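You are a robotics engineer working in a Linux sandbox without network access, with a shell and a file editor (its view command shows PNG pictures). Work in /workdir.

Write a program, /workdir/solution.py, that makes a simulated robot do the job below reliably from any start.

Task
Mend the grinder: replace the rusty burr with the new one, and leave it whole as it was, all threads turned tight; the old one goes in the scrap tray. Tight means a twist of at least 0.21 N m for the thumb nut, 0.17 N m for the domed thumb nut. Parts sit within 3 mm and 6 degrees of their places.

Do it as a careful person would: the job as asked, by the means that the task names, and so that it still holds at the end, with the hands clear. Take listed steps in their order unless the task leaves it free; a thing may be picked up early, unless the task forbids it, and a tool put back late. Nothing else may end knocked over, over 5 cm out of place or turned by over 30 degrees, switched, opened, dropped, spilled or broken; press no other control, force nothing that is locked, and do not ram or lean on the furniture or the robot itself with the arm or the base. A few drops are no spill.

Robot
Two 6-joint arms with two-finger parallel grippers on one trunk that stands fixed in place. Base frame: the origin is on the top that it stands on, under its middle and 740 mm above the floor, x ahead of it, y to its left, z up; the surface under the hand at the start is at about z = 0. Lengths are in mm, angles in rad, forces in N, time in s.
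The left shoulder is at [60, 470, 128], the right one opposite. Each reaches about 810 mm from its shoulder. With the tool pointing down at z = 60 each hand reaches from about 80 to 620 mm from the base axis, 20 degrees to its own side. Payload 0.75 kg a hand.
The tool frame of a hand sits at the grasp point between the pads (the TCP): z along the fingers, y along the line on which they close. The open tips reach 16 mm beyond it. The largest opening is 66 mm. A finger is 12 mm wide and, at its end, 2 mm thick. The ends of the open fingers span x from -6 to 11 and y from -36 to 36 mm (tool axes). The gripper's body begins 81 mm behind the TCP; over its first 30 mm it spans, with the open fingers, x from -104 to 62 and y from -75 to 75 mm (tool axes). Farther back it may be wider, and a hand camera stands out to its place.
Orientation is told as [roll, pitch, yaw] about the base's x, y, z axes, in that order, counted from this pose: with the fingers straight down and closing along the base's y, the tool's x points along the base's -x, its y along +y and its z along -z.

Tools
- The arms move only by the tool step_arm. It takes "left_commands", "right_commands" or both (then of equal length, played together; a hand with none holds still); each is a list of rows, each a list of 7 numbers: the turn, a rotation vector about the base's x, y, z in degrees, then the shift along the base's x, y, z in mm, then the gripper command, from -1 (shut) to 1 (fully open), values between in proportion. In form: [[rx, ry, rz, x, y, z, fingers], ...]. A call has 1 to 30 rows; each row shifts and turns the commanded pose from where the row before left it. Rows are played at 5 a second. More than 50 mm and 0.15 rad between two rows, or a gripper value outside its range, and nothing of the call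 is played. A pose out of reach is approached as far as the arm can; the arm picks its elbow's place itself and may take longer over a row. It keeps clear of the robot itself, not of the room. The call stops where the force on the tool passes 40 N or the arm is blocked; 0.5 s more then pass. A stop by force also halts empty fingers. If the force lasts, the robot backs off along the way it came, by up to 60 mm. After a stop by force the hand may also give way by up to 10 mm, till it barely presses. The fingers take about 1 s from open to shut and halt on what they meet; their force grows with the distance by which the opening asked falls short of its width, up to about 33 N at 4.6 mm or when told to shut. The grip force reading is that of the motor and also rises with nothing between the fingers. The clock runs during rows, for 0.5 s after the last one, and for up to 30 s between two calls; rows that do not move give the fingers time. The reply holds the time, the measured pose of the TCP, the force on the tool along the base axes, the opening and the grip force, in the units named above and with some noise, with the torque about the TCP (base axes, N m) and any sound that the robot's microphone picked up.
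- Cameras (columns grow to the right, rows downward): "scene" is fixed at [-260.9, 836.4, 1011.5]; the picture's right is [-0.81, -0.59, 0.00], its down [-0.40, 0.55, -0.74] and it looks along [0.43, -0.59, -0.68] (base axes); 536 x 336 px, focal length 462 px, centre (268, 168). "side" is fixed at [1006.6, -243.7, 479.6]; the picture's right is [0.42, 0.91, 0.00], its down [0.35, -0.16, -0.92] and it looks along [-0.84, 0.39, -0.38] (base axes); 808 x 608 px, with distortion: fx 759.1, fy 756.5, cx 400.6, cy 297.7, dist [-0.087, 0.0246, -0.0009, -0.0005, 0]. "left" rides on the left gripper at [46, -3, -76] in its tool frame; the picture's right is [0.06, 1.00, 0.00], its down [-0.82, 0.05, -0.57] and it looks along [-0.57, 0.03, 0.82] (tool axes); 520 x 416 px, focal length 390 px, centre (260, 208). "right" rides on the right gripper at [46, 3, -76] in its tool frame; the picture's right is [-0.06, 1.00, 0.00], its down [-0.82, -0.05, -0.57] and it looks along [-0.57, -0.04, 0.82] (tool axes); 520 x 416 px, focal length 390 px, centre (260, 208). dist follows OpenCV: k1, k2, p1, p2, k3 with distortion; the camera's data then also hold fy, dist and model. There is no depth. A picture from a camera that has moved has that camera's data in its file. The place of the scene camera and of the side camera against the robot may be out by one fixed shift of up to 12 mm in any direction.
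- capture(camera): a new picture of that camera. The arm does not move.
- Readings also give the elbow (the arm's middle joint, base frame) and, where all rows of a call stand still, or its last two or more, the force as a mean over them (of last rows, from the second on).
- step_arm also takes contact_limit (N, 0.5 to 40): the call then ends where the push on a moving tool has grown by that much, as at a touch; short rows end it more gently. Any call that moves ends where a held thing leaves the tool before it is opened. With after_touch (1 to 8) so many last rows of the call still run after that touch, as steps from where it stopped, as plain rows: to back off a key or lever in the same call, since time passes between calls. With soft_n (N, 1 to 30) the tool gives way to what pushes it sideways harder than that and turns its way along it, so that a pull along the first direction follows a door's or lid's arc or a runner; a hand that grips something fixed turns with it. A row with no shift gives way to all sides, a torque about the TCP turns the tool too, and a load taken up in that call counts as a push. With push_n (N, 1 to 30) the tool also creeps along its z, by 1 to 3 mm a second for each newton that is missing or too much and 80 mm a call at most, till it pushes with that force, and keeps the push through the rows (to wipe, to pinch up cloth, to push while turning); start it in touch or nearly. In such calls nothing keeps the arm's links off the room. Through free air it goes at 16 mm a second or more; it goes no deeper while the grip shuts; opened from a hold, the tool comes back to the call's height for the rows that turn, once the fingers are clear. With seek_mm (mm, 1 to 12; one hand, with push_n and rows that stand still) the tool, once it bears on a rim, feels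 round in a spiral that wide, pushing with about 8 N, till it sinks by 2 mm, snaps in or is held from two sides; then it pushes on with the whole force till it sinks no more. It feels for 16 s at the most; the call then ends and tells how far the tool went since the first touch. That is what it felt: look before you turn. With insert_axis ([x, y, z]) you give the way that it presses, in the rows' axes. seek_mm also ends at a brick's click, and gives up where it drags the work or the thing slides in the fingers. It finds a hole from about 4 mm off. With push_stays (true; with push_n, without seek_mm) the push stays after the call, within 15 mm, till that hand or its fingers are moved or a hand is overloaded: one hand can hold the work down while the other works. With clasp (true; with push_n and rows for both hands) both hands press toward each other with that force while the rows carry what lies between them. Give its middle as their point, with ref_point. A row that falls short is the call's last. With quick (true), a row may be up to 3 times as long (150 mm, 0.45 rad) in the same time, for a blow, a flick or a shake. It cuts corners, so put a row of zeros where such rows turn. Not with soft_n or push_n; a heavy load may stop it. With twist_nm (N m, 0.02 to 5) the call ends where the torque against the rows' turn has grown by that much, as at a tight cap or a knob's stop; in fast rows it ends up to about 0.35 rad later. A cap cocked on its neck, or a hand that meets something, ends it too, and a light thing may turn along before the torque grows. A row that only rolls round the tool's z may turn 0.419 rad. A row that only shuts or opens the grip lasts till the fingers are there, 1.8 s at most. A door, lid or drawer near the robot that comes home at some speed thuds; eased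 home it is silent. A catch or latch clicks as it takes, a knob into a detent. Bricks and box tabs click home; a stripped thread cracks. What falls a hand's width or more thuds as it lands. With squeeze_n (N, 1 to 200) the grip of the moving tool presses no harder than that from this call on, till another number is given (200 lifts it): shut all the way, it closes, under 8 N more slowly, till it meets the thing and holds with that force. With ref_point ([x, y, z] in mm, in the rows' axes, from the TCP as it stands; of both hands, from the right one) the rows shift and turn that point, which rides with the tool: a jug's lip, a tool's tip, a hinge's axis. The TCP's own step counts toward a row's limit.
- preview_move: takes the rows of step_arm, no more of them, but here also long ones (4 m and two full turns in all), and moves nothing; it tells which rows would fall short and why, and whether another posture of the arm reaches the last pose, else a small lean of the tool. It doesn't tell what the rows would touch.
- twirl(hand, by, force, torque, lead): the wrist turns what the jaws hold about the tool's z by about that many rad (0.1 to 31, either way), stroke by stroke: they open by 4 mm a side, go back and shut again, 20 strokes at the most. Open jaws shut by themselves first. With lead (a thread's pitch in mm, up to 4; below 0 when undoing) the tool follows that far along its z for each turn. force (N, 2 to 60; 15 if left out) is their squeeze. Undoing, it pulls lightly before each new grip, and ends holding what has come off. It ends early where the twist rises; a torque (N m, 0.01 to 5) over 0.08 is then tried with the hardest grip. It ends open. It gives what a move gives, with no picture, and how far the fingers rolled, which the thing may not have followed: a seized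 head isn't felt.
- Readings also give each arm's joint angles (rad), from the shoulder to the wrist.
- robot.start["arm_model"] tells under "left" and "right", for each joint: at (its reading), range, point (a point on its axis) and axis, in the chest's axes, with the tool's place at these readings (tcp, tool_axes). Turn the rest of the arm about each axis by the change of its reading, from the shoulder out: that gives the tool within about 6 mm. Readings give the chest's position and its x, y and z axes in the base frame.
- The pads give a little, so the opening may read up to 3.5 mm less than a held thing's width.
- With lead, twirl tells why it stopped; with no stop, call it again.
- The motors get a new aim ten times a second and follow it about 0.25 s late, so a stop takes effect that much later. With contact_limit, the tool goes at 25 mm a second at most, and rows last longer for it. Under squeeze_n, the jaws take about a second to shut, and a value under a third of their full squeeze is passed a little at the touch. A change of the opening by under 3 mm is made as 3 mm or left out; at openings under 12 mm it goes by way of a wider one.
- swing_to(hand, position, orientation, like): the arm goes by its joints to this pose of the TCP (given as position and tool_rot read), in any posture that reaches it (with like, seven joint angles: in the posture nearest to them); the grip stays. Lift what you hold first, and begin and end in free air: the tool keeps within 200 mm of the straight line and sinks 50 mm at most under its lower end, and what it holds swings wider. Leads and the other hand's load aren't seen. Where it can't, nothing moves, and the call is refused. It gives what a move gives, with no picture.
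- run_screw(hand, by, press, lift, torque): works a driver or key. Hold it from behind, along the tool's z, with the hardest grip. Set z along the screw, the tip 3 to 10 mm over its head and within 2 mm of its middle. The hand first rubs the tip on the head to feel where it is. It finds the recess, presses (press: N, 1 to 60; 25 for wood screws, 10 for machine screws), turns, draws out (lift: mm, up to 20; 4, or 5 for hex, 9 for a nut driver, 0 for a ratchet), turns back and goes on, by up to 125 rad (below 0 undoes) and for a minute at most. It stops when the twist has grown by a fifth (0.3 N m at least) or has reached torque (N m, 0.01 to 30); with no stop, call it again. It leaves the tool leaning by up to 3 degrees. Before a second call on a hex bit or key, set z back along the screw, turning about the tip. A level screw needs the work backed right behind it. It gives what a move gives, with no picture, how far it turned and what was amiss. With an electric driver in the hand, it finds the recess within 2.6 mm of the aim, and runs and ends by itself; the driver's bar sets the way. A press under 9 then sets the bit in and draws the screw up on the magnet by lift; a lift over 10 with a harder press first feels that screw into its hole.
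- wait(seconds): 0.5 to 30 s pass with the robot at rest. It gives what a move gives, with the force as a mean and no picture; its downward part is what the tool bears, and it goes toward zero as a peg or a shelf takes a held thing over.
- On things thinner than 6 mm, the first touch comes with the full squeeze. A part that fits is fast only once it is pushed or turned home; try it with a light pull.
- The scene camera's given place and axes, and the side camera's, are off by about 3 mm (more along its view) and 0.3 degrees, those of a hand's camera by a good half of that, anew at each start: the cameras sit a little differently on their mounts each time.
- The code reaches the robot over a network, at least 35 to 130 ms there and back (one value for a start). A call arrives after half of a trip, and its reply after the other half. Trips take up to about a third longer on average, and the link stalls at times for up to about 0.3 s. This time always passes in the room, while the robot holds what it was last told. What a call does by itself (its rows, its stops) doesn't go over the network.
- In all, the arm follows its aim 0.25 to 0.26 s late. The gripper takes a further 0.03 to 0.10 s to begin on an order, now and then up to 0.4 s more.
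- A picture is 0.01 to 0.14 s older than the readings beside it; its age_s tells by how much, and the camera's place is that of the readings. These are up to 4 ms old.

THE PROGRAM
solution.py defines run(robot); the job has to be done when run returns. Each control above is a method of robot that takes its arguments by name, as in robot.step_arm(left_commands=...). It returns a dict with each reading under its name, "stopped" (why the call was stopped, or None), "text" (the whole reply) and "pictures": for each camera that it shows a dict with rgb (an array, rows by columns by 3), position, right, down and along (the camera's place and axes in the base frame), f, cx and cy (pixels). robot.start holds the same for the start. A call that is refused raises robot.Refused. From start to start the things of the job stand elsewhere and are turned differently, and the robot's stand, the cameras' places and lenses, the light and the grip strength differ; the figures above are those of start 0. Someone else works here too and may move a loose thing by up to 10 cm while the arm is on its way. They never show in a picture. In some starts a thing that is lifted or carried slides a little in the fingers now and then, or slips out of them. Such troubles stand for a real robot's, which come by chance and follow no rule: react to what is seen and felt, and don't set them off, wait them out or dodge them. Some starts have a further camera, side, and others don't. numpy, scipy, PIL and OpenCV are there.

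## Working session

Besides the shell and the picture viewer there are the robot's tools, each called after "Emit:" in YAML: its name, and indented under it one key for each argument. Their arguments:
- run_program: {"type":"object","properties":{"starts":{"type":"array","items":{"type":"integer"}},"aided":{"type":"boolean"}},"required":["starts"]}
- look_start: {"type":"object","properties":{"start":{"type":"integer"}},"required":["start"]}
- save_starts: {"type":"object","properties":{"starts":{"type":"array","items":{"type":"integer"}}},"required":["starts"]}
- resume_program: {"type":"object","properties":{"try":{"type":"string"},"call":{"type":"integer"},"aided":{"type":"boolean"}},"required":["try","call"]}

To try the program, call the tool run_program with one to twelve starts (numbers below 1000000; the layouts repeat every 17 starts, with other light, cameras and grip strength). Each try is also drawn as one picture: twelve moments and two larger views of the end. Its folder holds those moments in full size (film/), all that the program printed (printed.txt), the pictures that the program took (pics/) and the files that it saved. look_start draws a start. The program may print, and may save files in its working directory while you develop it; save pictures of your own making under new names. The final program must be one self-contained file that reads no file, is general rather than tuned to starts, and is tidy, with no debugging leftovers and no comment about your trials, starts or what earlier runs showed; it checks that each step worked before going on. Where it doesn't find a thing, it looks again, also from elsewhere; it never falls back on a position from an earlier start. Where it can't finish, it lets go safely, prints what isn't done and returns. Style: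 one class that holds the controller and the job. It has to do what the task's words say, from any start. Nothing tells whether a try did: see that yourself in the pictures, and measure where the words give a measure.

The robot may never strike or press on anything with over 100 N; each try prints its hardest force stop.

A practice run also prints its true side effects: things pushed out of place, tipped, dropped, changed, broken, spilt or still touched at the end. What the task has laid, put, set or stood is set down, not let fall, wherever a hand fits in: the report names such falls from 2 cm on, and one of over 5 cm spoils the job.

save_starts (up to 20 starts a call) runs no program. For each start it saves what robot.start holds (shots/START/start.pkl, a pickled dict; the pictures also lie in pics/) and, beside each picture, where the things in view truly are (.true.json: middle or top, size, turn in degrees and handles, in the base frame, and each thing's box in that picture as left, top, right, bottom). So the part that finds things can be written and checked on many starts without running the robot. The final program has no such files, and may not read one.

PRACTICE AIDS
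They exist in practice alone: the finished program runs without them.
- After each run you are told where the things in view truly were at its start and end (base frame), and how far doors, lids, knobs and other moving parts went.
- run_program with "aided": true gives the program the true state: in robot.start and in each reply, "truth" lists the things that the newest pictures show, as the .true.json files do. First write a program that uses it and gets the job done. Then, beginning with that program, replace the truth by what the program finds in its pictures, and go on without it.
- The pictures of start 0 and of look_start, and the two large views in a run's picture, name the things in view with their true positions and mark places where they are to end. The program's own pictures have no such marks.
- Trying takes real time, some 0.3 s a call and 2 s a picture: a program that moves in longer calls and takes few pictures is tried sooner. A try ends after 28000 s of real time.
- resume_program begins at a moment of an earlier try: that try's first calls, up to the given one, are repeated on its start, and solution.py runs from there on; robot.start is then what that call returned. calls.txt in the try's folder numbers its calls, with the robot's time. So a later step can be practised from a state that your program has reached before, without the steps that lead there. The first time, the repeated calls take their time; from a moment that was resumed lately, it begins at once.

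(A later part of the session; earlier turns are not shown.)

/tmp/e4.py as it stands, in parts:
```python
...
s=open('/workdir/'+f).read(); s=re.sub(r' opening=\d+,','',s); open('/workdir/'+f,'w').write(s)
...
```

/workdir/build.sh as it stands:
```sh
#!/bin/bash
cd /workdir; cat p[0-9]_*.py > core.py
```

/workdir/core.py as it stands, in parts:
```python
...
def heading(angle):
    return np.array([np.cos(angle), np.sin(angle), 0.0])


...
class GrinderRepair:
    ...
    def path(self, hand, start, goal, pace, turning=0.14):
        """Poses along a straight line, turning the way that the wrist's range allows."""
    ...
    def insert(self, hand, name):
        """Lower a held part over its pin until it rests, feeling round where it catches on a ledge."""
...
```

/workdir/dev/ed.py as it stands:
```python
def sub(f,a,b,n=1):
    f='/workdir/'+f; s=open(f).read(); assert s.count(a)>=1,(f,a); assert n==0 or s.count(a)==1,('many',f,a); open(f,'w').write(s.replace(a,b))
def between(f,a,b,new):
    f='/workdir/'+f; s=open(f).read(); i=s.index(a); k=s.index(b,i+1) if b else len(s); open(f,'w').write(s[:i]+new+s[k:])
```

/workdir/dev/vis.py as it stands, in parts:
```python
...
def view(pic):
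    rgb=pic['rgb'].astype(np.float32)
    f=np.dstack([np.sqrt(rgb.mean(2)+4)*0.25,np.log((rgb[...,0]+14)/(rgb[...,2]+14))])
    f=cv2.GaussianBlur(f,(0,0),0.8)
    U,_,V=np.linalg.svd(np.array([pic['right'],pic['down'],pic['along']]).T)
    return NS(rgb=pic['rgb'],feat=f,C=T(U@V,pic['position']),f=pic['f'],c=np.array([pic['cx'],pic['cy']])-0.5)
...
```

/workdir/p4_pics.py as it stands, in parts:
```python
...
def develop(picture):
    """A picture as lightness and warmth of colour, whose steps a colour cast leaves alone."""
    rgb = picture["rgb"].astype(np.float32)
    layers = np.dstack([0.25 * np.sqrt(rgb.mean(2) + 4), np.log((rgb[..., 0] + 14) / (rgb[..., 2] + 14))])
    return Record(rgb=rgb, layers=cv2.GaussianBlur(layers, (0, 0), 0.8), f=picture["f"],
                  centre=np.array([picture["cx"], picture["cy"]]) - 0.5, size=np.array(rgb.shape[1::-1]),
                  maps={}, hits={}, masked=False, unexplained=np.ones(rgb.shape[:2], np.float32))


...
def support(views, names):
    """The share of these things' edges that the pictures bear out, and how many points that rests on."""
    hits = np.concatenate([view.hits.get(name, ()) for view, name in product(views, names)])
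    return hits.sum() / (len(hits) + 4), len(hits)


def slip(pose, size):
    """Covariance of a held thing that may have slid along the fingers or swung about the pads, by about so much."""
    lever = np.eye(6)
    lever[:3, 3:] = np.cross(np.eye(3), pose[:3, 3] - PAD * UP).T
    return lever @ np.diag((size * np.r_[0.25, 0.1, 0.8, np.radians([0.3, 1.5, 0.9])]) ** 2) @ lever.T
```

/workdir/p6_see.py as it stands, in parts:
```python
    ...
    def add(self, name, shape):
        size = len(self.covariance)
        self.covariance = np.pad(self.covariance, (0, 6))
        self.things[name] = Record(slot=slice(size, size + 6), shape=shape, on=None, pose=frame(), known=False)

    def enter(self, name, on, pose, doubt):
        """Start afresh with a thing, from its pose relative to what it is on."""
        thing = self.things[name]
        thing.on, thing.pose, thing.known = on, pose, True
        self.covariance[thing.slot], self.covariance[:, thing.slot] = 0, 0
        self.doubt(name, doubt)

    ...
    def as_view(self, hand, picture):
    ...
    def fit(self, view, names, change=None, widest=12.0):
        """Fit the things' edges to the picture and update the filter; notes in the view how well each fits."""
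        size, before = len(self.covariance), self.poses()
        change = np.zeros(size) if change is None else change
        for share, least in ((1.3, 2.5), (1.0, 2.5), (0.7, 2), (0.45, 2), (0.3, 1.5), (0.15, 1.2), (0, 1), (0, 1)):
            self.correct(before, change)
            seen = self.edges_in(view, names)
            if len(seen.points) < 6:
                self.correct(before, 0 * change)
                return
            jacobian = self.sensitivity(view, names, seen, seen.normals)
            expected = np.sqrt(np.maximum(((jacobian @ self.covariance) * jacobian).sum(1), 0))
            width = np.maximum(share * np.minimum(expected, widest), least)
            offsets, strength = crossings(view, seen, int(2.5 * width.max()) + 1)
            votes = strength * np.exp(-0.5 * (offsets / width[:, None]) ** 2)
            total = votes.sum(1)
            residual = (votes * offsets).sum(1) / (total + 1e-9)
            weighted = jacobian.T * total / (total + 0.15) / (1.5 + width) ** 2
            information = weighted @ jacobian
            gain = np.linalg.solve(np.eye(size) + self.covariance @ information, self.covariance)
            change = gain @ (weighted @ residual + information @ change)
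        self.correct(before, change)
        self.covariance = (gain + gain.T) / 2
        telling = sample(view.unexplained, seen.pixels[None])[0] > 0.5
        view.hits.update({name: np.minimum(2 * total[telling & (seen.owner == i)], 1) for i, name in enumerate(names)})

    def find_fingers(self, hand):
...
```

```bash
cd /workdir; ls runs/019_start3 | head -20; head -c 1500 runs/019_start3/calls.txt; echo; ls runs/019_start3/pics | head; ls runs/019_start3/pics | wc -l; cat dev/driver_full.py; cat dev/dbg.py
```

```text
calls.txt
ckpt_00_2.6_167.9.pkl
ckpt_01_135.4_85.2.pkl
ckpt_02_354.9_-147.7.pkl
ckpt_03_406.6_-184.2.pkl
ckpt_04_625.9_-23.4.pkl
ckpt_05_788.2_-83.3.pkl
ckpt_06_856.0_-101.2.pkl
ckpt_07_924.9_-222.7.pkl
ckpt_08_1043.0_84.0.pkl
ckpt_09_1119.9_-47.2.pkl
ckpt_10_1196.2_-46.5.pkl
ckpt_11_1273.8_-47.3.pkl
ckpt_12_1448.0_-83.9.pkl
ckpt_13_1777.4_-16.4.pkl
ckpt_14_1837.6_-48.0.pkl
ckpt_15_2018.2_-50.9.pkl
ckpt_16_2041.8_47.3.pkl
ckpt_17_2041.8_47.3.pkl
core_used.py
1 0.9 s swing_to
2 1.9 s swing_to
3 2.6 s step_arm
4 7.8 s step_arm
5 13.0 s step_arm
6 13.1 s capture
7 28.6 s step_arm
8 28.7 s capture
9 36.4 s step_arm
10 36.4 s capture
11 42.8 s step_arm
12 42.9 s capture
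13 48.7 s step_arm
14 55.3 s step_arm
15 56.0 s step_arm
16 56.1 s capture
17 61.7 s step_arm
18 61.8 s capture
19 68.0 s step_arm
20 71.1 s step_arm
21 71.2 s capture
22 76.0 s step_arm
23 76.1 s capture
24 80.4 s step_arm
25 80.5 s capture
26 85.3 s step_arm
27 85.3 s capture
28 90.8 s step_arm
29 90.9 s capture
30 95.2 s step_arm
31 95.4 s capture
32 99.5 s step_arm
33 99.5 s capture
34 104.1 s step_arm
35 104.1 s capture
36 109.7 s step_arm
37 109.7 s capture
38 115.3 s step_arm
39 119.5 s step_arm
40 119.5 s capture
41 124.4 s step_arm
42 124.5 s capture
43 128.8 s step_arm
44 128.9 s capture
45 134.4 s step_arm
46 134.5 s capture
47 135.4 s step_arm
48 140.1 s step_arm
49 146.9 s step_arm
50 150.1 s step_arm
51 150.1 s capture
52 153.3 s step_arm
53 153.4 s capture
54 156.8 s step_arm
55 156.8 s capture
56 159.4 s step_arm
57 159.5 s capture
58 161.1 s step_arm
59 164.7 s step_arm
60 168.5 s step_arm
61 168.5 s capture
62 169.7 s step_arm
63 173.3 s step_arm
64 177.1 s step_arm
65 177.1 s capture
66 178.3 s step_arm
67 182.1 s step_arm
68 185.8 s step_arm
69 185.9 s capture
70 188.3 s step_arm
71 190.5 s step_arm
72 192.7 s step_arm
73 194.8 s step_arm
74 195.8 s step_arm
75 199.4 s step_arm
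76 203.2 s step_arm
77 203.3 s capture
78 204.5 s step_arm
79 208.1 s st
000_left.json
000_left.png
000_right.json
000_right.png
000_scene.json
000_scene.png
000_side.json
000_side.png
008_left.json
008_left.png
620
import sys; sys.path.insert(0,'/workdir/dev')
from dbg import *
DROPS=(23,26,28,30)
class Dropper(Dev):
    dropped=-1; chance=0.6
    def play(s,hand,poses=(),opening=None,rest=0,**k):
        name=s.held(hand)
        if name and s.dropped<s.done and len(poses)>13 and np.linalg.norm(poses[-1][:3,3]-s.arms[hand].aim[:3,3])>80:
            s.dropped=s.done
            if s.rng.random()<s.chance:
                Dev.play(s,hand,poses[:s.rng.integers(1,len(poses)-7)])
                s.log('DROP %s at %s'%(name,f1(s.middle(name))))
                Dev.play(s,hand,opening=min(PARTS[name].shape.width+6,66),rest=1); Dev.play(s,hand,opening=0,rest=2)
                s.log('!! SETBACK dropped'); e=Setback('dropped'); e.told=1; raise e
        return Dev.play(s,hand,poses,opening,rest,**k)
def run(robot):
    n=int(os.getcwd().split('start')[-1])
    Dev.limit=2800; Dev.most_setbacks=5
    if n in DROPS:
        Dev.most_setbacks=30; Dropper.rng=np.random.default_rng(n); Dropper(robot).go()
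    else: Dev(robot).go()
import sys,pickle,os,time,glob,traceback,shutil
for k in ('OMP_NUM_THREADS','OPENBLAS_NUM_THREADS','MKL_NUM_THREADS'): os.environ[k]='1'
sys.path.insert(0,'/workdir')
from core import *
import core
cv2.setNumThreads(1)
np.set_printoptions(precision=2,suppress=True,linewidth=200)
TRUE={'body':'spice grinder body','new burr':'new burr','rusty burr':'rusty burr','ring':'grinding ring','hopper':'grinder hopper','crank':'grinder crank','first nut':'thumb nut','second nut':'thumb nut','domed nut':'domed thumb nut','tray':'scrap tray','board':'grey work board'}
def overlay(job,view,names=None,s=1.5,gamma=0.65):
    im=cv2.resize((255*(view.rgb[:,:,::-1]/255.)**gamma).astype(np.uint8),None,fx=s,fy=s,interpolation=cv2.INTER_CUBIC)
    names=names or job.known()
    if not names: return im
    seen=job.edges_in(view,names)
    if len(seen.points):
        off,st=crossings(view,seen,4); hit=(st*np.exp(-off**2/2)).sum(1)>0.25
        for p,k in zip(seen.pixels,hit): cv2.circle(im,tuple(int(round(a*16)) for a in (p+.5)*s-.5),13,(0,255,0) if k else (0,0,255),-1,cv2.LINE_AA,4)
    return im
def snapshot(job):
    return dict(reply={k:v for k,v in job.reply.items() if k not in('pictures','text','arm_model')},things={n:(t.on,t.pose.copy(),t.known) for n,t in job.things.items()},cov=job.covariance.astype(np.float32))
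def f1(v): return '['+' '.join('%.1f'%a for a in v)+']'
class Spy:
    def __init__(s,robot): s.r=robot; s.calls=0; s.truth=None; s.start=robot.start; s.Refused=robot.Refused; s.wait=0
    def call(s,name,**k):
        t=time.time(); s.calls+=1
        try: r=getattr(s.r,name)(**k)
        finally: s.wait+=time.time()-t
        if r.get('truth'): s.truth=r['truth']
        return r
    def step_arm(s,**k): s.last=k; return s.call('step_arm',**k)
    def swing_to(s,**k): return s.call('swing_to',**k)
    def capture(s,**k): return s.call('capture',**k)
class Halt(BaseException): pass
def brief(a):
    if isinstance(a,np.ndarray): return f1(a[:3,3]) if a.shape==(4,4) else f1(a) if a.ndim==1 else '..'
    if isinstance(a,float): return '%.2f'%a
    if isinstance(a,(str,int,bool,type(None))): return str(a)
    if isinstance(a,tuple): return '('+','.join(map(brief,a))+')'
    return '_'
def traced(name):
    def f(s,*a,**k):
        s.log('> %s(%s)'%(name,', '.join(map(brief,a)))); s.depth+=1
        try: r=getattr(GrinderRepair,name)(s,*a,**k)
        except Setback as e:
            s.flush()
            if not hasattr(e,'told'): e.told=1; s.log('!! SETBACK %s'%e)
            raise
        finally: s.depth-=1
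        if r is not None and not isinstance(r,Record): s.log('< %s = %s'%(name,brief(r)))
        return r
    return f
class Dev(GrinderRepair):
    limit=4500; until=None; most_setbacks=12
    def __init__(s,robot):
        s.n=0; s.depth=0; s.view=None; s.out=open('log.txt','w',buffering=1); s.t0=time.time(); s.done=0; s.setbacks=0
        for d in 'os': os.makedirs(d,exist_ok=True)
        shutil.copy('/workdir/core.py','core_used.py')
        robot=Spy(robot)
        if robot.start['clock']>1:
            key='%.1f_%.1f'%(robot.start['clock'],robot.start['left_position'][0]+robot.start['right_position'][1])
            p=sorted(glob.glob('/workdir/runs/*/ckpt_*_%s.pkl'%key))[0]; c=pickle.load(open(p,'rb'))
            super().__init__(Record(start=c['start'])); s.robot=robot; s.reply=robot.start; robot.start=c['start']; robot.calls=c['calls']
            for n,(on,pose,known) in c['things'].items(): t=s.things[n]; t.on,t.pose,t.known=on,pose,known
            s.covariance=c['cov'].astype(float)
            for h in HANDS: s.arms[h].__dict__.update(c['arms'][h].__dict__)
            s.__dict__.update(c['more']); s.resumed=True; print('resumed',p)
        else: super().__init__(robot); s.resumed=False
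        pickle.dump(dict(robot.start),open('s/start.pkl','wb'))
    def log(s,t): s.out.write('%6.1f %s%s\n'%(s.reply['clock'],' '*s.depth,t))
    def find_fingers(s,hand):
        if not s.resumed: super().find_fingers(hand)
    def fix_aim(s,hand):
        if s.resumed and not s.n_played: return
        r=s.reply; a=s.where(hand); extra=[l[:150] for l in r['text'].split('\n') if l and not l.startswith(('left_','right_','chest','clock','stops so far'))] if s.robot.calls>2 else ''
        super().fix_aim(hand); s.log('fix_aim %s T%.2f %s %s'%(f1(gap(a,s.where(hand))[:3]),r[hand+'_wrist_torque'][2],'REFUSED' if r is s.reply else s.reply['stopped'] or '',extra))
    n_played=0
    def as_view(s,hand,picture):
        s.flush()
        v=super().as_view(hand,picture); s.n+=1; v.n=s.n; v.e0=s.arm_error(hand,s.reading(hand)); v.rec=dict(n=s.n,hand=hand,picture=picture,before=snapshot(s),truth=s.robot.truth); s.view=v; v.depth=s.depth; return v
    def errors(s,v):
        out=[]
        for n,tn in TRUE.items():
            T=[t for t in v.rec['truth'] or () if t['name']==tn]
            if T and s.things[n].known and len(v.hits.get(n,()))>8 and (n=='body' or s.things[n].on!='body' or n==getattr(s,'focus',0) ) and n!='board':
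                m=s.middle(n); t=min(T,key=lambda t:np.linalg.norm(t['centre']-m)); e=m-t['centre']
                if n=='body': e=s.where(n)[:3,3]-np.r_[t['centre'][:2],90]
                if n in('body',getattr(s,'focus',0)) or np.linalg.norm(e)>3:
                    per=s.things[n].shape.period
                    out.append('%s%s'%(n,f1(e))+(' y%.1f'%np.degrees(wrap(yaw_of(s.where(n))-np.radians(t['yaw']),per)) if per else '')+(' t%.0f/%.0f'%(np.degrees(tilt_of(s.where(n))),t.get('tilt',0)) if n!='body' else ''))
        return '  ERR '+'; '.join(out) if out else ''
    def flush(s):
        v,s.view=s.view,None
        if v is None: return
        v.rec['after']=snapshot(s); pickle.dump(v.rec,open('s/%03d.pkl'%v.n,'wb'))
        im=overlay(s,v); cv2.putText(im,'%d %s t=%.0f'%(v.n,v.hand,s.reply['clock']),(5,18),0,0.6,(0,255,255),1); cv2.imwrite('o/%03d.jpg'%v.n,im,[1,90])
        e=s.arm_error(v.hand,s.reading(v.hand))
        s.log('#%d %s arm%s%s '%(v.n,v.hand[0],f1(e[:3]),f1(np.degrees(e[3:])))+('inn%s '%f1((e-v.e0)*np.r_[1,1,1,57.3,57.3,57.3]) if np.abs((e-v.e0)*np.r_[1,1,1,230,230,230]).max()>2.5 else '')+' '.join('%s:%d/%.2f'%(k.replace(' ','_'),len(a),support([v],[k])[0]) for k,a in v.hits.items() if len(a))+s.errors(v))
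    def play(s,hand,poses=(),opening=None,rest=0,**k):
        s.flush()
        s.n_played+=1
        if s.reply['clock']>s.limit: raise Halt('time')
        try: return super().play(hand,poses,opening,rest,**k)
        finally:
            r=s.reply; w=s.where(hand)
            extra=[l[:150] for l in r['text'].split('\n') if l and not l.startswith(('left','right','chest','clock','stops so far'))]
            s.log('. %s%d %s y%.0f l%.0f F%s T%.2f w%.1f%s %s'%(hand[0],len(poses)+rest,f1(w[:3,3]),np.degrees(yaw_of(w)),180-np.degrees(tilt_of(w)),f1(r[hand+'_force']),r[hand+'_wrist_torque'][2],r[hand+'_grip_width'],' '+str({a:round(float(b),2) for a,b in k.items()}) if k else '',extra or ''))
    def glide(s,hand,*goals,**k):
        r=super().glide(hand,*goals,**k); m=gap(goals[-1],s.where(hand))
        s.out.seek(s.out.tell()-1); s.out.write(' miss%s%s\n'%(f1(m[:3]),f1(np.degrees(m[3:])))); return r
    def match(s,view,name,poses,reach):
        t=time.process_time(); r=super().match(view,name,poses,reach)
        s.log('match %s n=%d reach %d %.1fs: '%(name,len(poses),reach,time.process_time()-t)+' '.join('%.2f%s'%(g.score,f1(carry(g.pose,s.things[name].shape.middle))) for g in r[:3])); return r
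    def plan(s,name,target,rough=False):
        t=time.process_time(); r=super().plan(name,target,rough); s.log('target tilt %.0f/%.0f rough %d'%(np.degrees(target.tilt),np.degrees(tilt_of(target.places[0])),rough))
        if r: w=s.where(name)@r[1]; s.log('plan %s %.1fs: %s yaw %.0f lean %.0f'%(name,time.process_time()-t,r[0],np.degrees(yaw_of(w)),180-np.degrees(tilt_of(w))))
        else: s.log('plan %s %.1fs: none'%(name,time.process_time()-t))
        return r
    def steps(s): return super().steps()[s.done:s.until]
    def recover(s):
        s.setbacks+=1
        if s.setbacks>s.most_setbacks: raise Halt('setbacks')
        return traced('recover')(s)
    def attempt(s,text,step,*a):
        s.flush(); s.focus=a[0] if a else None
        if s.robot.calls:
            if not text.startswith('withdraw'): s.play('left',rest=1) if not s.arms['left'].idle else s.play('right',rest=1) if not s.arms['right'].idle else None
            key='%.1f_%.1f'%(s.reply['clock'],s.reply['left_position'][0]+s.reply['right_position'][1])
            more={k:v for k,v in s.__dict__.items() if k in('keep_off','tightened','handled','done','n') or k in getattr(s,'KEEP',())}
            pickle.dump(dict(snapshot(s),start=dict(s.robot.start),arms=s.arms,more=more,calls=s.robot.calls),open('ckpt_%02d_%s.pkl'%(s.done,key),'wb'))
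        s.log('==== step %d call %d wall %.0f cpu %.0f: %s'%(s.done,s.robot.calls,time.time()-s.t0,time.process_time(),text))
        r=super().attempt(text,step,*a); s.done+=1
        return r
    def go(s):
        try: s.run()
        except Halt as e: print('HALT',e)
        except Exception: t=traceback.format_exc(); s.log(t); print('CRASH step',s.done,t[-500:])
        finally:
            s.flush(); t='END steps %d clock %.0f calls %d pics %d wall %.0f cpu %.0f'%(s.done,s.reply['clock'],s.robot.calls,s.n,time.time()-s.t0,time.process_time()); s.log(t); print(t)
for n in 'search examine hover view_of find_grinder find_board follow forget go_home travel approach take lift sink let_go set_down bring insert line_up catch_thread comes_free stroke_range unscrew screw_on tighten back_off put_away lower_away settle bed_down'.split():
    if hasattr(GrinderRepair,n): setattr(Dev,n,traced(n))
```

```bash
cd /workdir; cat dev/exam.py; cat dev/off.py; cat p3_models.py
```

```text
"""replay recorded examine calls with the present code"""
import sys,re; sys.path.insert(0,'/workdir/dev')
from off import *
from multiprocessing import Pool
def cases(pattern):
    out=[]
    for f in sorted(glob.glob('/workdir/runs/%s/log.txt'%pattern)):
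        L=open(f).read(); L=L[L.find('==== step 1 '):]
        for m in re.finditer(r'> examine\(([a-z ]*), \[([^]]*)\], ([\d.]*)\)\n(.*?)< examine = (\w+)',L,re.S):
            first=int(re.findall(r' #(\d+) ',L[:m.start()])[-1])+1; run=f.split('/')[-2]; t0=float(L[L.rfind('\n',0,m.start())+1:].split()[0])
            if record(run,first)['before']['reply']['clock']<=t0+.06: first+=1
            ns=list(range(first,first+m[4].count('> view_of')))
            if m[1] in PARTS and ns: out.append((f.split('/')[-2],m[1],np.array(m[2].split(),float),float(m[3]),ns,m[5]))
    return out
class Replay(GrinderRepair):
    def view_of(s,spot,distance,side=0,hand=None):
        if not s.ns: return None
        r=record(s.rn,s.ns.pop(0)); snap=r['before']; s.reply=snap['reply']; t=s.things[s.name]; keep=(t.on,t.pose,t.known); c=s.covariance[t.slot,t.slot].copy()
        for name,(on,pose,known) in snap['things'].items():
            u=s.things[name]; u.on,u.pose,u.known=on,pose.copy(),known
        s.covariance=snap['cov'].astype(float); s.enter(s.name,keep[0],keep[1],c); t.known=keep[2]
        v=s.as_view(r['hand'],r['picture']); s.fit(v,s.known()); s.truths+=r['truth'] or []; s.last=v; return v
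    def weigh(s,name,pose,views):
        g=super().weigh(name,pose,views); s.weighed.append((len(views),g)); return g
def work(c):
    run,name,mid,proof,ns,old=c; j,v=restore(run,ns[0],'before',Replay); j.rn,j.ns,j.name,j.truths,j.weighed=run,list(ns),name,[],[]; j.handled.add(name)
    t0=time.process_time(); ok=j.examine(name,mid,proof); t0=time.process_time()-t0
    others=[j.middle(n) for n in PARTS if n!=name and TRUE[n]==TRUE[name] and j.things[n].known]
    T=[t for t in j.truths if t['name']==TRUE[name] and all(np.linalg.norm(o-t['centre'])>10 for o in others)]; t=min(T,key=lambda t:np.linalg.norm(t['centre']-mid)) if T else None
    s='%-12s %-10s #%d+%d old %-5s new %-5s %4.1fs '%(run,name,ns[0],len(ns),old,ok,t0)
    s+='true d%.0f z%.0f t%.0f | '%(apart(t['centre'],mid),t['centre'][2],t.get('tilt',0)) if t else 'not in view | '
    if j.weighed:
        k=j.weighed[-1][0]
        for g in distinct(sorted([g for n,g in j.weighed if n==k],key=score,reverse=True),PARTS[name].shape,3):
            m=carry(g.pose,PARTS[name].shape.middle); s+='%dv %.0f/%.2f e%.0f t%.0f%s; '%(k,g.score,g.share,np.linalg.norm(m-t['centre']) if t else -1,np.degrees(tilt_of(g.pose)),'' if j.can_lie(name,g.pose) else 'X')
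    if ok: s+=' => e%s t%.0f'%(f1(j.middle(name)-t['centre']) if t else '?',np.degrees(tilt_of(j.where(name))))
    return s
if __name__=='__main__':
    C=[c for p in sys.argv[1:] for c in cases(p) if re.search(os.environ.get('N',''),c[0]+' '+c[1])]; print(len(C))
    with Pool(2) as pool:
        for s in pool.imap(work,C): print(s,flush=True)
import sys,glob; sys.path.insert(0,'/workdir/dev')
from dbg import *
def folder(run): return sorted(glob.glob('/workdir/runs/%s'%run) or glob.glob('/workdir/runs/%s*'%run))[-1]
def record(run,n): return pickle.load(open(folder(run)+'/s/%03d.pkl'%n,'rb'))
def restore(run,n,when='after',cls=GrinderRepair):
    st=pickle.load(open(folder(run)+'/s/start.pkl','rb')); r=record(run,n); snap=r[when]
    j=cls(Record(start=st)); j.reply=snap['reply']
    for name,(on,pose,known) in snap['things'].items():
        t=j.things[name]; t.on,t.pose,t.known=on,pose.copy(),known
    cov=snap['cov'].astype(float)
    if len(cov)==len(j.covariance): j.covariance=cov
    else:
        idx=np.concatenate([np.arange(len(j.covariance))[j.things[n].slot] for n in snap['things']]); j.covariance*=0; j.covariance[np.ix_(idx,idx)]=cov
        for h in HANDS: j.things[h].pose=nudged(frame(),(gap(frame(),j.things[h].pose).reshape(2,3)@j.arm_axes(h,j.reply[h+'_position']).T).ravel())
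    v=j.as_view(r['hand'],r['picture']); v.truth=r['truth']
    return j,v
def ray(j,v,uv,name):
    cam=inverse(j.where(name))@j.where(v.hand+' camera')
    return cam[:3,3],cam[:3,:3]@np.r_[(np.array(uv,float)-v.centre)/v.f,1]
def on_plane(j,v,uv,name,z):
    e,d=ray(j,v,uv,name); return e+d*(z-e[2])/d[2]
def zoom(j,v,names,centre,half,s):
    c=project(v,j.where(v.hand+' camera'),centre); x0,y0=np.clip(np.round(c-half).astype(int),0,v.size-2*np.array(half)*np.ones(2,int))
    hx,hy=np.array(half)*np.ones(2,int)
    im=cv2.resize((255*(v.rgb[y0:y0+2*hy,x0:x0+2*hx,::-1]/255.)**.65).astype(np.uint8),None,fx=s,fy=s,interpolation=cv2.INTER_CUBIC)
    if names:
        seen=j.edges_in(v,names,spacing=3.5)
        for p in seen.pixels: cv2.circle(im,tuple(int(round(a*16)) for a in (p-(x0,y0)+.5)*s-.5),14,(0,255,0),-1,cv2.LINE_AA,4)
    cv2.putText(im,'%d,%d'%(x0,y0),(4,16),0,.5,(0,255,255),1)
    return im
def sheet(ims,c):
    H=max(i.shape[0] for i in ims); W=max(i.shape[1] for i in ims)
    ims=[np.pad(i,((0,H-i.shape[0]),(0,W-i.shape[1]),(0,0))) for i in ims]
    while len(ims)%c: ims.append(ims[0]*0)
    cv2.imwrite('/workdir/v/a.png',np.vstack([np.hstack(ims[r:r+c]) for r in range(0,len(ims),c)]))
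# ---------------------------------------------------------------------------- the things of the job

BOARD_TOP = 12.0
BOARD_HALF = np.array([400.0, 155.0])
TRAY_FLOOR = 4.0
LID_TOP = 90.0
FLANGE_TOP = 24.0
HOPPER_TOP = 58.0
STUDS = (-64.0, 64.0)
THREAD_PITCH = 1.0
THREAD_LENGTH = 6.0
MOST_TURNS = 12
MAST = surface([drum(50, 0, 70, x=60), drum(25, 70, 600, x=60)], 15)


def tipped(*degrees):
    return tuple(pitched(angle) for angle in np.radians(degrees))


# A part also has its width between the pads, and the height above its foot at which they take it.
SHAPES = {
    "board": make_shape(rectangle(390, 145.3, 0, WARM, side=-1), period=np.pi),
    "peg": make_shape([outline([(0, 0), (5.7, 0), (5.7, 7), (4.9, 8), (0, 8)], WARM)], [drum(5.2, 0, 7)], proof=0.35),
    "tray": make_shape(
        rectangle(55, 45, 20, WARM),
        [block(3, 44, 0, 18, x=x) for x in (-51, 51)] + [block(54, 3, 0, 18, y=y) for y in (-41, 41)], np.pi),
    "body": make_shape(
        skylines(rectangle(83.85, 55.4, -0.9)) + rectangle(77.8, 50, -75, WARM) + rectangle(3.9, 3.9, 75)
        + [outline([(0, 0), (32.25, 0), (32.25, 3.1), (28, 3.1)], COLD), outline([(6.1, 0), (6.1, 62)]),
           outline([(3, 76), (3, 82), (1.9, 83.2), (0, 83.2)])]
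        + [outline([(0, 0), (7.8, 0), (7.8, 20), (3, 20)], DARK, x) for x in STUDS]
        + [outline([(3, 20), (3, 30), (2, 31), (0, 31)], LIGHT, x) for x in STUDS],
        [block(82, 54, -8, -1.5), block(77, 49, -78, -1.5), block(89, 59, -78, -76),
         drum(5.8, 0, 63.5), block(3.5, 3.5, 63, 74.5), drum(2.7, 75, 82)]
        + [drum(radius, 0, top, x) for x in STUDS for radius, top in ((7.4, 19.5), (2.7, 29.7))], 2 * np.pi),
    "burr": make_shape(
        [outline([(0, 0), (17.3, 0), (17.3, 8), (10.6, 26), (0, 26)]), circle(-6.6, 26, LIGHT), circle(-6.6, 0, LIGHT)],
        [drum(16, 0.3, 8), drum(12.5, 8, 17), drum(9.7, 17, 25.6)], rests=tipped(0, 30, 110, 180),
        width=32.5, pad=6.3),
    "ring": make_shape(
        [outline([(0, 0), (26.85, 0), (26.85, 19.4), (0, 19.4)]), circle(-13.5, 20), circle(-20, 0)],
        [drum(26.3, 0.3, 19)], rests=tipped(0, 90, 180), width=52.8, pad=12),
    "hopper": make_shape(
        [circle(29.05, 40), circle(-26.7, 40, LIGHT), circle(10.6, 40, LIGHT), circle(-6.6, 40, LIGHT), circle(-18, 0)]
        + [line((11.5 * end, y, 38.8), (25.5 * end, y, 38.8), (0, y / 2, 0), LIGHT) for end, y in product((-1, 1), (-2, 2))]
        + rectangle(77, 13.1, 4, WARM) + rectangle(77, 13.1, 0, WARM)[::2] + [circle(-3.6, 4, ANY, x) for x in STUDS],
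        [drum(28, 0.3, 38.5), block(76, 12.7, 0.3, 3.6)], np.pi,
        rests=(frame(), frame(turn((np.pi / 2, 0, 0))), pitched(np.pi)), width=56.5, pad=32),
    "nut": make_shape(
        [outline([(0, 0), (7.9, 0), (7.9, 4.8), (14.05, 4.8), (14.05, 17), (0, 17)]), circle(-3.2, 17, LIGHT), circle(-3.2, 0, LIGHT)],
        [drum(7.6, 0.3, 5.1), drum(13.5, 5.1, 16.6)], rests=tipped(0, 90, 180), width=26.3, pad=11.5, grip_lever=0.0105),
    "crank": make_shape(
        [edge for z in (0, 12) for edge in rectangle(10.6, 10.6, z) + rectangle(4.6, 4.6, z, side=-1)]
        + [line((side * 6.4, -11, 5.8), (side * 6.4, -75, 5.8), (side, 0, 0)) for side in (-1, 1)]
        + [outline([(5, 14), (9.9, 17), (10.9, 24), (10.6, 31), (7.1, 35), (0, 36)], WARM, y=-70.2)],
        [block(10.3, 10.3, 0.3, 11.6), block(6, 33, 0.5, 5.3, y=-43), drum(9.5, 17, 32, y=-70), drum(5, 5, 35.5, y=-70)],
        2 * np.pi, rests=(frame(), *tipped(90, -90), frame(turn((-2.85, 0, 0)))), holds=[(0, 0, 6), (0, -70, 25)],
        width=20.7, pad=6.5),
    "cap": make_shape(
        [outline([(0, 0), (12.65, 0), (12.65, 13.8), (9.4, 18.3), (4, 20.6), (0, 21.1)]), circle(-3.2, 0, LIGHT)],
        [drum(12.1, 0.3, 13.5), drum(8.7, 13.5, 18), drum(3.4, 18, 20.4)], rests=tipped(0, 90, 125), proof=0.5,
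        width=24, pad=8, grip_lever=0.014),
}


def make_part(shape, seat, pin_top, ledges=(), tight=None, ahead=0.0):
    """A part of the grinder. Its seat and the top of the pin that it goes over are counted from the middle
    of the lid, the ledges on which it can catch from its seat. A nut is tight at the given twist, and
    a part that its nut will drag round is put on so many degrees ahead."""
    return Record(shape=SHAPES[shape], seat=frame(place=seat), pin_top=pin_top, ledges=ledges, tight=tight,
                  ahead=np.radians(ahead), seated=min([3.2, *(0.65 * ledge for ledge in ledges)]))


PARTS = {
    "rusty burr": make_part("burr", (0, 0, 0), 83),
    "new burr": make_part("burr", (0, 0, 0), 83, (75, 64)),
    "ring": make_part("ring", (0, 0, 0), 83, (3,)),
    "hopper": make_part("hopper", (0, 0, 20), 83, (23, 11)),
    "first nut": make_part("nut", (STUDS[0], 0, FLANGE_TOP), 31, tight=0.21),
    "second nut": make_part("nut", (STUDS[1], 0, FLANGE_TOP), 31, tight=0.21),
    "crank": make_part("crank", (0, 0, 64), 83, (11,), ahead=2.5),
    "domed nut": make_part("cap", (0, 0, 76), 83, tight=0.17),
}
ABOVE_THE_BURR = ("ring", "hopper", "first nut", "second nut", "crank", "domed nut")
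```

```bash
cd /workdir; cat > /tmp/e1.py <<'E'
import sys; sys.path.insert(0,'/workdir/dev')
from ed import *
sub('dev/off.py',"""    j=cls(Record(start=st)); j.reply=snap['reply']
    for name""","""    j=cls(Record(start=st)); load(j,snap)
    v=j.as_view(r['hand'],r['picture']); v.truth=r['truth']
    return j,v
def load(j,snap):
    j.reply=snap['reply']
    for name""")
sub('dev/off.py',""".ravel())
    v=j.as_view(r['hand'],r['picture']); v.truth=r['truth']
    return j,v
""",""".ravel()); j.things[h+' joints'].pose=np.zeros(6)
""")
sub('dev/off.py',"j.covariance*=0;","j.covariance=j.covariance*0;")
between('dev/exam.py',"        for name,(on,pose,known) in snap['things'].items():","s.enter(s.name,keep[0]","        load(s,snap); ")
E
cat dev/ed.py; python3 /tmp/e1.py; sed -n 14,22p dev/exam.py; sed -n 1,22p dev/off.py
```

```text
def sub(f,a,b,n=1):
    f='/workdir/'+f; s=open(f).read(); assert s.count(a)>=1,(f,a); assert n==0 or s.count(a)==1,('many',f,a); open(f,'w').write(s.replace(a,b))
def between(f,a,b,new):
    f='/workdir/'+f; s=open(f).read(); i=s.index(a); k=s.index(b,i+1) if b else len(s); open(f,'w').write(s[:i]+new+s[k:])
    return out
class Replay(GrinderRepair):
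    def view_of(s,spot,distance,side=0,hand=None):
        if not s.ns: return None
        r=record(s.rn,s.ns.pop(0)); snap=r['before']; s.reply=snap['reply']; t=s.things[s.name]; keep=(t.on,t.pose,t.known); c=s.covariance[t.slot,t.slot].copy()
        load(s,snap); s.enter(s.name,keep[0],keep[1],c); t.known=keep[2]
        v=s.as_view(r['hand'],r['picture']); s.fit(v,s.known()); s.truths+=r['truth'] or []; s.last=v; return v
    def weigh(s,name,pose,views):
        g=super().weigh(name,pose,views); s.weighed.append((len(views),g)); return g
import sys,glob; sys.path.insert(0,'/workdir/dev')
from dbg import *
def folder(run): return sorted(glob.glob('/workdir/runs/%s'%run) or glob.glob('/workdir/runs/%s*'%run))[-1]
def record(run,n): return pickle.load(open(folder(run)+'/s/%03d.pkl'%n,'rb'))
def restore(run,n,when='after',cls=GrinderRepair):
    st=pickle.load(open(folder(run)+'/s/start.pkl','rb')); r=record(run,n); snap=r[when]
    j=cls(Record(start=st)); load(j,snap)
    v=j.as_view(r['hand'],r['picture']); v.truth=r['truth']
    return j,v
def load(j,snap):
    j.reply=snap['reply']
    for name,(on,pose,known) in snap['things'].items():
        t=j.things[name]; t.on,t.pose,t.known=on,pose.copy(),known
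    cov=snap['cov'].astype(float)
    if len(cov)==len(j.covariance): j.covariance=cov
    else:
        idx=np.concatenate([np.arange(len(j.covariance))[j.things[n].slot] for n in snap['things']]); j.covariance=j.covariance*0; j.covariance[np.ix_(idx,idx)]=cov
        for h in HANDS: j.things[h].pose=nudged(frame(),(gap(frame(),j.things[h].pose).reshape(2,3)@j.arm_axes(h,j.reply[h+'_position']).T).ravel()); j.things[h+' joints'].pose=np.zeros(6)
def ray(j,v,uv,name):
    cam=inverse(j.where(name))@j.where(v.hand+' camera')
    return cam[:3,3],cam[:3,:3]@np.r_[(np.array(uv,float)-v.centre)/v.f,1]
def on_plane(j,v,uv,name,z):
```

```bash
cd /workdir; cat > /tmp/e2.py <<'E'
import sys; sys.path.insert(0,'/workdir/dev')
from ed import *
sub('p4_pics.py',"maps={}, hits={}, masked","maps={}, hits={}, normals={}, masked")
sub('p4_pics.py','''def slip(pose, size):''','''def weakest_support(view, name):
    """The share of a thing's edges borne out in the direction where it is least; a few straight lines fit by chance."""
    normals, hits = view.normals.get(name, np.zeros((0, 2))), view.hits.get(name, np.zeros(0))
    weights = (normals @ np.array([heading(angle)[:2] for angle in np.arange(8) * np.pi / 8]).T) ** 4
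    return ((hits @ weights + 1) / (weights.sum(0) + 2)).min()


def slip(pose, size):''')
sub('p6_see.py','''        view.hits.update({name: np.minimum(2 * total[telling & (seen.owner == i)], 1) for i, name in enumerate(names)})
''','''        for i, name in enumerate(names):
            own = telling & (seen.owner == i)
            view.hits[name], view.normals[name] = np.minimum(2 * total[own], 1), seen.normals[own]
''')
sub('dev/exam.py',"s.last=v; return v","s.last=v; s.views.append(v); return v")
sub('dev/exam.py',"j.handled.add(name)","j.handled.add(name); j.views=[]")
sub('dev/exam.py',"    if ok: s+=","    if ok: s+=' W '+' '.join('%d/%.2f/%.2f'%(len(v.hits.get(name,())),support([v],[name])[0],weakest_support(v,name)) for v in j.views[-2:] if len(v.hits.get(name,()))==len(v.normals.get(name,())))\n    if ok: s+=")
E
python3 /tmp/e2.py; ./build.sh; time python3 dev/exam.py '019*' '018*' '017*' > /tmp/exam.txt 2>&1; grep -c . /tmp/exam.txt; grep "new True" /tmp/exam.txt | sed -E 's/\| .* W / W /' | cut -c1-170
```

```text
Still running in the background as job /tmp/bash_jobs.1000/1e22bf473ec2 (pid 15067).
```

```bash
cd /workdir; head -1 /tmp/exam.txt; grep -c . /tmp/exam.txt; grep "new True" /tmp/exam.txt | sed -E 's/\| .* W / W /' | cut -c1-170; ps aux | grep exam.py | head
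```

```text
213
167
019_start0   first nut  #96+4 old True  new True  17.2s true d7 z128 t0  W 70/0.94/0.96 82/0.95/0.96 => e[2.9 -1.2 0.4] t1
019_start0   domed nut  #259+4 old True  new True   8.6s true d4 z23 t0  W 46/0.58/0.45 51/0.78/0.74 => e[4.5 2.0 -0.6] t0
019_start12  hopper     #105+4 old True  new True  24.6s true d12 z130 t0  W 192/0.87/0.83 290/0.68/0.54 => e[4.0 -0.7 -0.4] t0
019_start15  first nut  #96+4 old True  new True   7.5s true d1 z21 t0  W 79/0.93/0.92 80/0.93/0.92 => e[0.1 1.5 -0.5] t0
019_start15  crank      #262+4 old True  new True   9.3s true d1 z30 t0  W 153/0.85/0.78 136/0.83/0.80 => e[1.7 -2.5 -0.1] t0
019_start15  rusty burr #303+4 old True  new True   9.1s true d3 z29 t0  W 111/0.88/0.83 109/0.86/0.78 => e[3.1 -0.9 -0.0] t0
019_start16  hopper     #103+4 old True  new True  27.1s true d5 z130 t0  W 201/0.87/0.84 268/0.70/0.61 => e[-1.2 -4.4 0.4] t0
019_start16  first nut  #215+4 old True  new True   7.2s true d4 z21 t0  W 81/0.93/0.91 79/0.92/0.91 => e[-0.8 -3.4 -0.5] t0
019_start23  second nut #78+4 old True  new True   7.6s true d3 z25 t90  W 101/0.93/0.92 99/0.93/0.92 => e[0.2 5.3 2.0] t91
019_start23  second nut #87+4 old True  new True   7.9s true d5 z25 t90  W 100/0.92/0.92 100/0.92/0.92 => e[0.5 5.6 1.6] t91
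019_start23  second nut #94+4 old True  new True   7.6s true d5 z25 t90  W 101/0.93/0.92 101/0.93/0.92 => e[1.2 5.1 2.6] t91
019_start23  second nut #101+4 old True  new True   7.5s true d4 z25 t90  W 101/0.93/0.92 99/0.94/0.92 => e[1.6 5.9 3.1] t91
019_start23  second nut #108+4 old True  new True   7.4s true d7 z25 t90  W 100/0.93/0.92 101/0.95/0.94 => e[2.0 6.1 3.4] t91
019_start26  domed nut  #34+4 old True  new True   9.2s true d6 z23 t0  W 50/0.75/0.59 50/0.80/0.73 => e[-3.6 -3.9 -0.6] t0
019_start26  crank      #55+4 old True  new True  35.7s true d33 z101 t167  W 105/0.78/0.75 83/0.82/0.64 => e[-2.5 -5.6 -1.0] t166
019_start26  crank      #62+4 old True  new True  38.7s true d5 z101 t167  W 94/0.85/0.82 82/0.84/0.69 => e[-2.3 -5.0 -2.1] t167
019_start26  crank      #72+4 old True  new True   9.8s true d6 z20 t163  W 122/0.80/0.78 119/0.79/0.75 => e[-2.6 -5.1 0.1] t162
019_start26  crank      #82+4 old True  new True  10.4s true d5 z20 t163  W 119/0.84/0.78 120/0.85/0.82 => e[-2.6 -3.6 1.3] t162
019_start26  crank      #92+4 old True  new True   9.9s true d5 z20 t163  W 119/0.82/0.76 119/0.86/0.83 => e[-3.0 -2.2 2.8] t162
019_start26  crank      #221+4 old True  new True  10.3s true d3 z20 t163  W 122/0.82/0.79 121/0.82/0.81 => e[-2.1 1.6 0.9] t161
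019_start26  crank      #335+4 old True  new True  11.1s true d2 z24 t80  W 149/0.70/0.68 154/0.74/0.73 => e[-1.8 1.4 1.6] t83
019_start28  first nut  #97+4 old True  new True  20.6s true d8 z128 t0  W 69/0.93/0.93 82/0.93/0.94 => e[4.5 -2.5 1.4] t1
019_start28  hopper     #122+4 old True  new True  30.6s true d17 z138 t5  W 199/0.89/0.87 269/0.84/0.80 => e[4.8 -2.1 0.5] t5
019_start28  new burr   #168+4 old True  new True  17.9s true d6 z105 t111  W 91/0.79/0.77 122/0.78/0.73 => e[4.5 -2.4 0.5] t111
019_start28  new burr   #178+4 old True  new True   9.3s true d6 z26 t110  W 115/0.81/0.72 88/0.74/0.68 => e[4.5 0.1 -1.2] t107
019_start28  new burr   #188+4 old True  new True   9.0s true d2 z25 t0  W 110/0.79/0.76 111/0.79/0.75 => e[5.0 0.6 -0.0] t0
019_start30  domed nut  #37+4 old True  new True  16.7s true d114 z25 t87  W 35/0.58/0.39 41/0.63/0.56 => e[94.5 7.4 141.3] t85
019_start30  domed nut  #56+4 old True  new True   9.6s true d4 z25 t87  W 75/0.63/0.59 75/0.71/0.65 => e[-0.3 2.5 0.1] t86
019_start30  domed nut  #66+4 old True  new True   9.3s true d2 z23 t0  W 51/0.61/0.57 51/0.63/0.63 => e[2.6 1.8 -0.7] t0
019_start30  crank      #84+4 old True  new True  11.6s true d4 z24 t80  W 161/0.62/0.60 145/0.73/0.68 => e[3.5 3.0 3.8] t78
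019_start30  second nut #131+4 old True  new True  22.9s true d5 z128 t0  W 63/0.93/0.92 82/0.92/0.91 => e[2.0 1.8 0.6] t0
019_start30  hopper     #188+4 old True  new True  11.7s true d3 z32 t0  W 257/0.97/0.96 312/0.71/0.60 => e[2.1 1.6 -0.6] t0
019_start30  ring       #202+4 old True  new True  21.9s true d3 z100 t0  W 120/0.92/0.89 143/0.90/0.84 => e[2.3 3.4 1.0] t0
019_start30  rusty burr #227+4 old True  new True  11.0s true d5 z25 t0  W 111/0.87/0.82 111/0.93/0.91 => e[2.1 2.8 -0.0] t0
019_start30  new burr   #254+4 old True  new True   8.4s true d2 z25 t0  W 110/0.88/0.88 112/0.78/0.74 => e[1.0 2.4 -0.0] t0
019_start30  hopper     #305+4 old True  new True   9.4s true d23 z48 t14  W 276/0.80/0.77 251/0.87/0.84 => e[2.0 1.1 0.9] t15
019_start30  first nut  #342+4 old True  new True   7.5s true d3 z21 t180  W 133/0.93/0.92 133/0.88/0.87 => e[2.0 3.0 -0.2] t179
019_start30  first nut  #353+4 old True  new True   7.8s true d3 z21 t180  W 134/0.88/0.87 132/0.88/0.88 => e[2.6 2.9 -0.9] t178
019_start30  first nut  #363+4 old True  new True   8.4s true d6 z25 t90  W 125/0.89/0.89 84/0.89/0.89 => e[1.9 -0.1 0.0] t90
019_start30  first nut  #381+4 old True  new True   7.8s true d3 z21 t180  W 134/0.91/0.92 133/0.87/0.86 => e[1.3 1.4 -0.4] t180
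019_start30  first nut  #391+4 old True  new True   8.3s true d1 z25 t90  W 98/0.94/0.94 112/0.92/0.91 => e[1.6 0.2 0.7] t90
018_start0   ring       #158+5 old True  new True   7.6s true d4 z22 t0  W 147/0.84/0.80 158/0.85/0.82 => e[4.1 2.9 -0.4] t0
018_start0   first nut  #218+5 old True  new True  13.8s true d6 z21 t180  W 114/0.95/0.95 114/0.92/0.92 => e[3.0 2.5 -0.5] t179
agent    15193  0.0  0.0   4320  2672 ?        S    14:42   0:00 grep exam.py
```

```bash
cd /workdir; pkill -f exam.py; grep -E "019_start28 +ring|start30 +domed" /tmp/exam.txt | cut -c1-250; grep "new True" /tmp/exam.txt | grep ^018 | sed -E 's/\| .* W / W /' | cut -c1-170; echo; grep "old True  new False" /tmp/exam.txt | cut -c1-200; grep -n "ring" runs/019_start28/log.txt | grep -E "examine|SETBACK|DROP" | head -20
```

```text
019_start28  ring       #219+4 old True  new False  4.2s true d94 z114 t39 | 3v 26/0.56 e120 t115X; 3v 12/0.49 e117 t72; 
019_start30  domed nut  #35+1 old False new False  1.0s true d352 z25 t87 | 
019_start30  domed nut  #37+4 old True  new True  16.7s true d114 z25 t87 | 3v 20/0.67 e171 t83; 3v 19/0.65 e165 t133; 3v 18/0.67 e160 t163;  W 35/0.58/0.39 41/0.63/0.56 => e[94.5 7.4 141.3] t85
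019_start30  domed nut  #44+1 old False new False  3.9s true d194 z25 t87 | 1v -0/0.00 e198 t126; 1v -0/0.00 e196 t31; 1v -0/0.00 e198 t16; 
019_start30  domed nut  #45+1 old False new False  3.1s true d117 z25 t87 | 1v -5/0.37 e167 t111; 
019_start30  domed nut  #46+1 old False new False  1.3s true d170 z25 t87 | 
019_start30  domed nut  #48+1 old False new False  3.9s true d198 z25 t87 | 1v -0/0.00 e211 t89; 1v -0/0.00 e209 t128; 1v -0/0.00 e208 t32; 
019_start30  domed nut  #52+4 old False new False  6.4s true d304 z25 t87 | 3v 13/0.59 e297 t107; 3v 11/0.55 e293 t107; 3v 11/0.60 e302 t107; 
019_start30  domed nut  #56+4 old True  new True   9.6s true d4 z25 t87 | 3v 76/0.78 e3 t86; 3v 31/0.65 e8 t89; 3v 21/0.60 e7 t90;  W 75/0.63/0.59 75/0.71/0.65 => e[-0.3 2.5 0.1] t86
019_start30  domed nut  #66+4 old True  new True   9.3s true d2 z23 t0 | 3v 30/0.69 e4 t4; 3v 10/0.54 e1 t14; 3v 10/0.63 e4 t33;  W 51/0.61/0.57 51/0.63/0.63 => e[2.6 1.8 -0.7] t0
018_start0   ring       #158+5 old True  new True   7.6s true d4 z22 t0  W 147/0.84/0.80 158/0.85/0.82 => e[4.1 2.9 -0.4] t0
018_start0   first nut  #218+5 old True  new True  13.8s true d6 z21 t180  W 114/0.95/0.95 114/0.92/0.92 => e[3.0 2.5 -0.5] t179

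019_start28  ring       #219+4 old True  new False  4.2s true d94 z114 t39 | 3v 26/0.56 e120 t115X; 3v 12/0.49 e117 t72; 
1535:1383.4    DROP ring at [277.4 83.3 208.6]
1554:1392.5  > examine(ring, [197.7 60.8 38.4], 0.66)
1604:1410.8  !! SETBACK the fingers can't get at the ring
1626:1422.3  !! SETBACK the fingers can't get at the ring
1648:1432.5  !! SETBACK the fingers can't get at the ring
1668:1437.7  !! SETBACK the fingers can't get at the ring
1688:1443.0  !! SETBACK the fingers can't get at the ring
```

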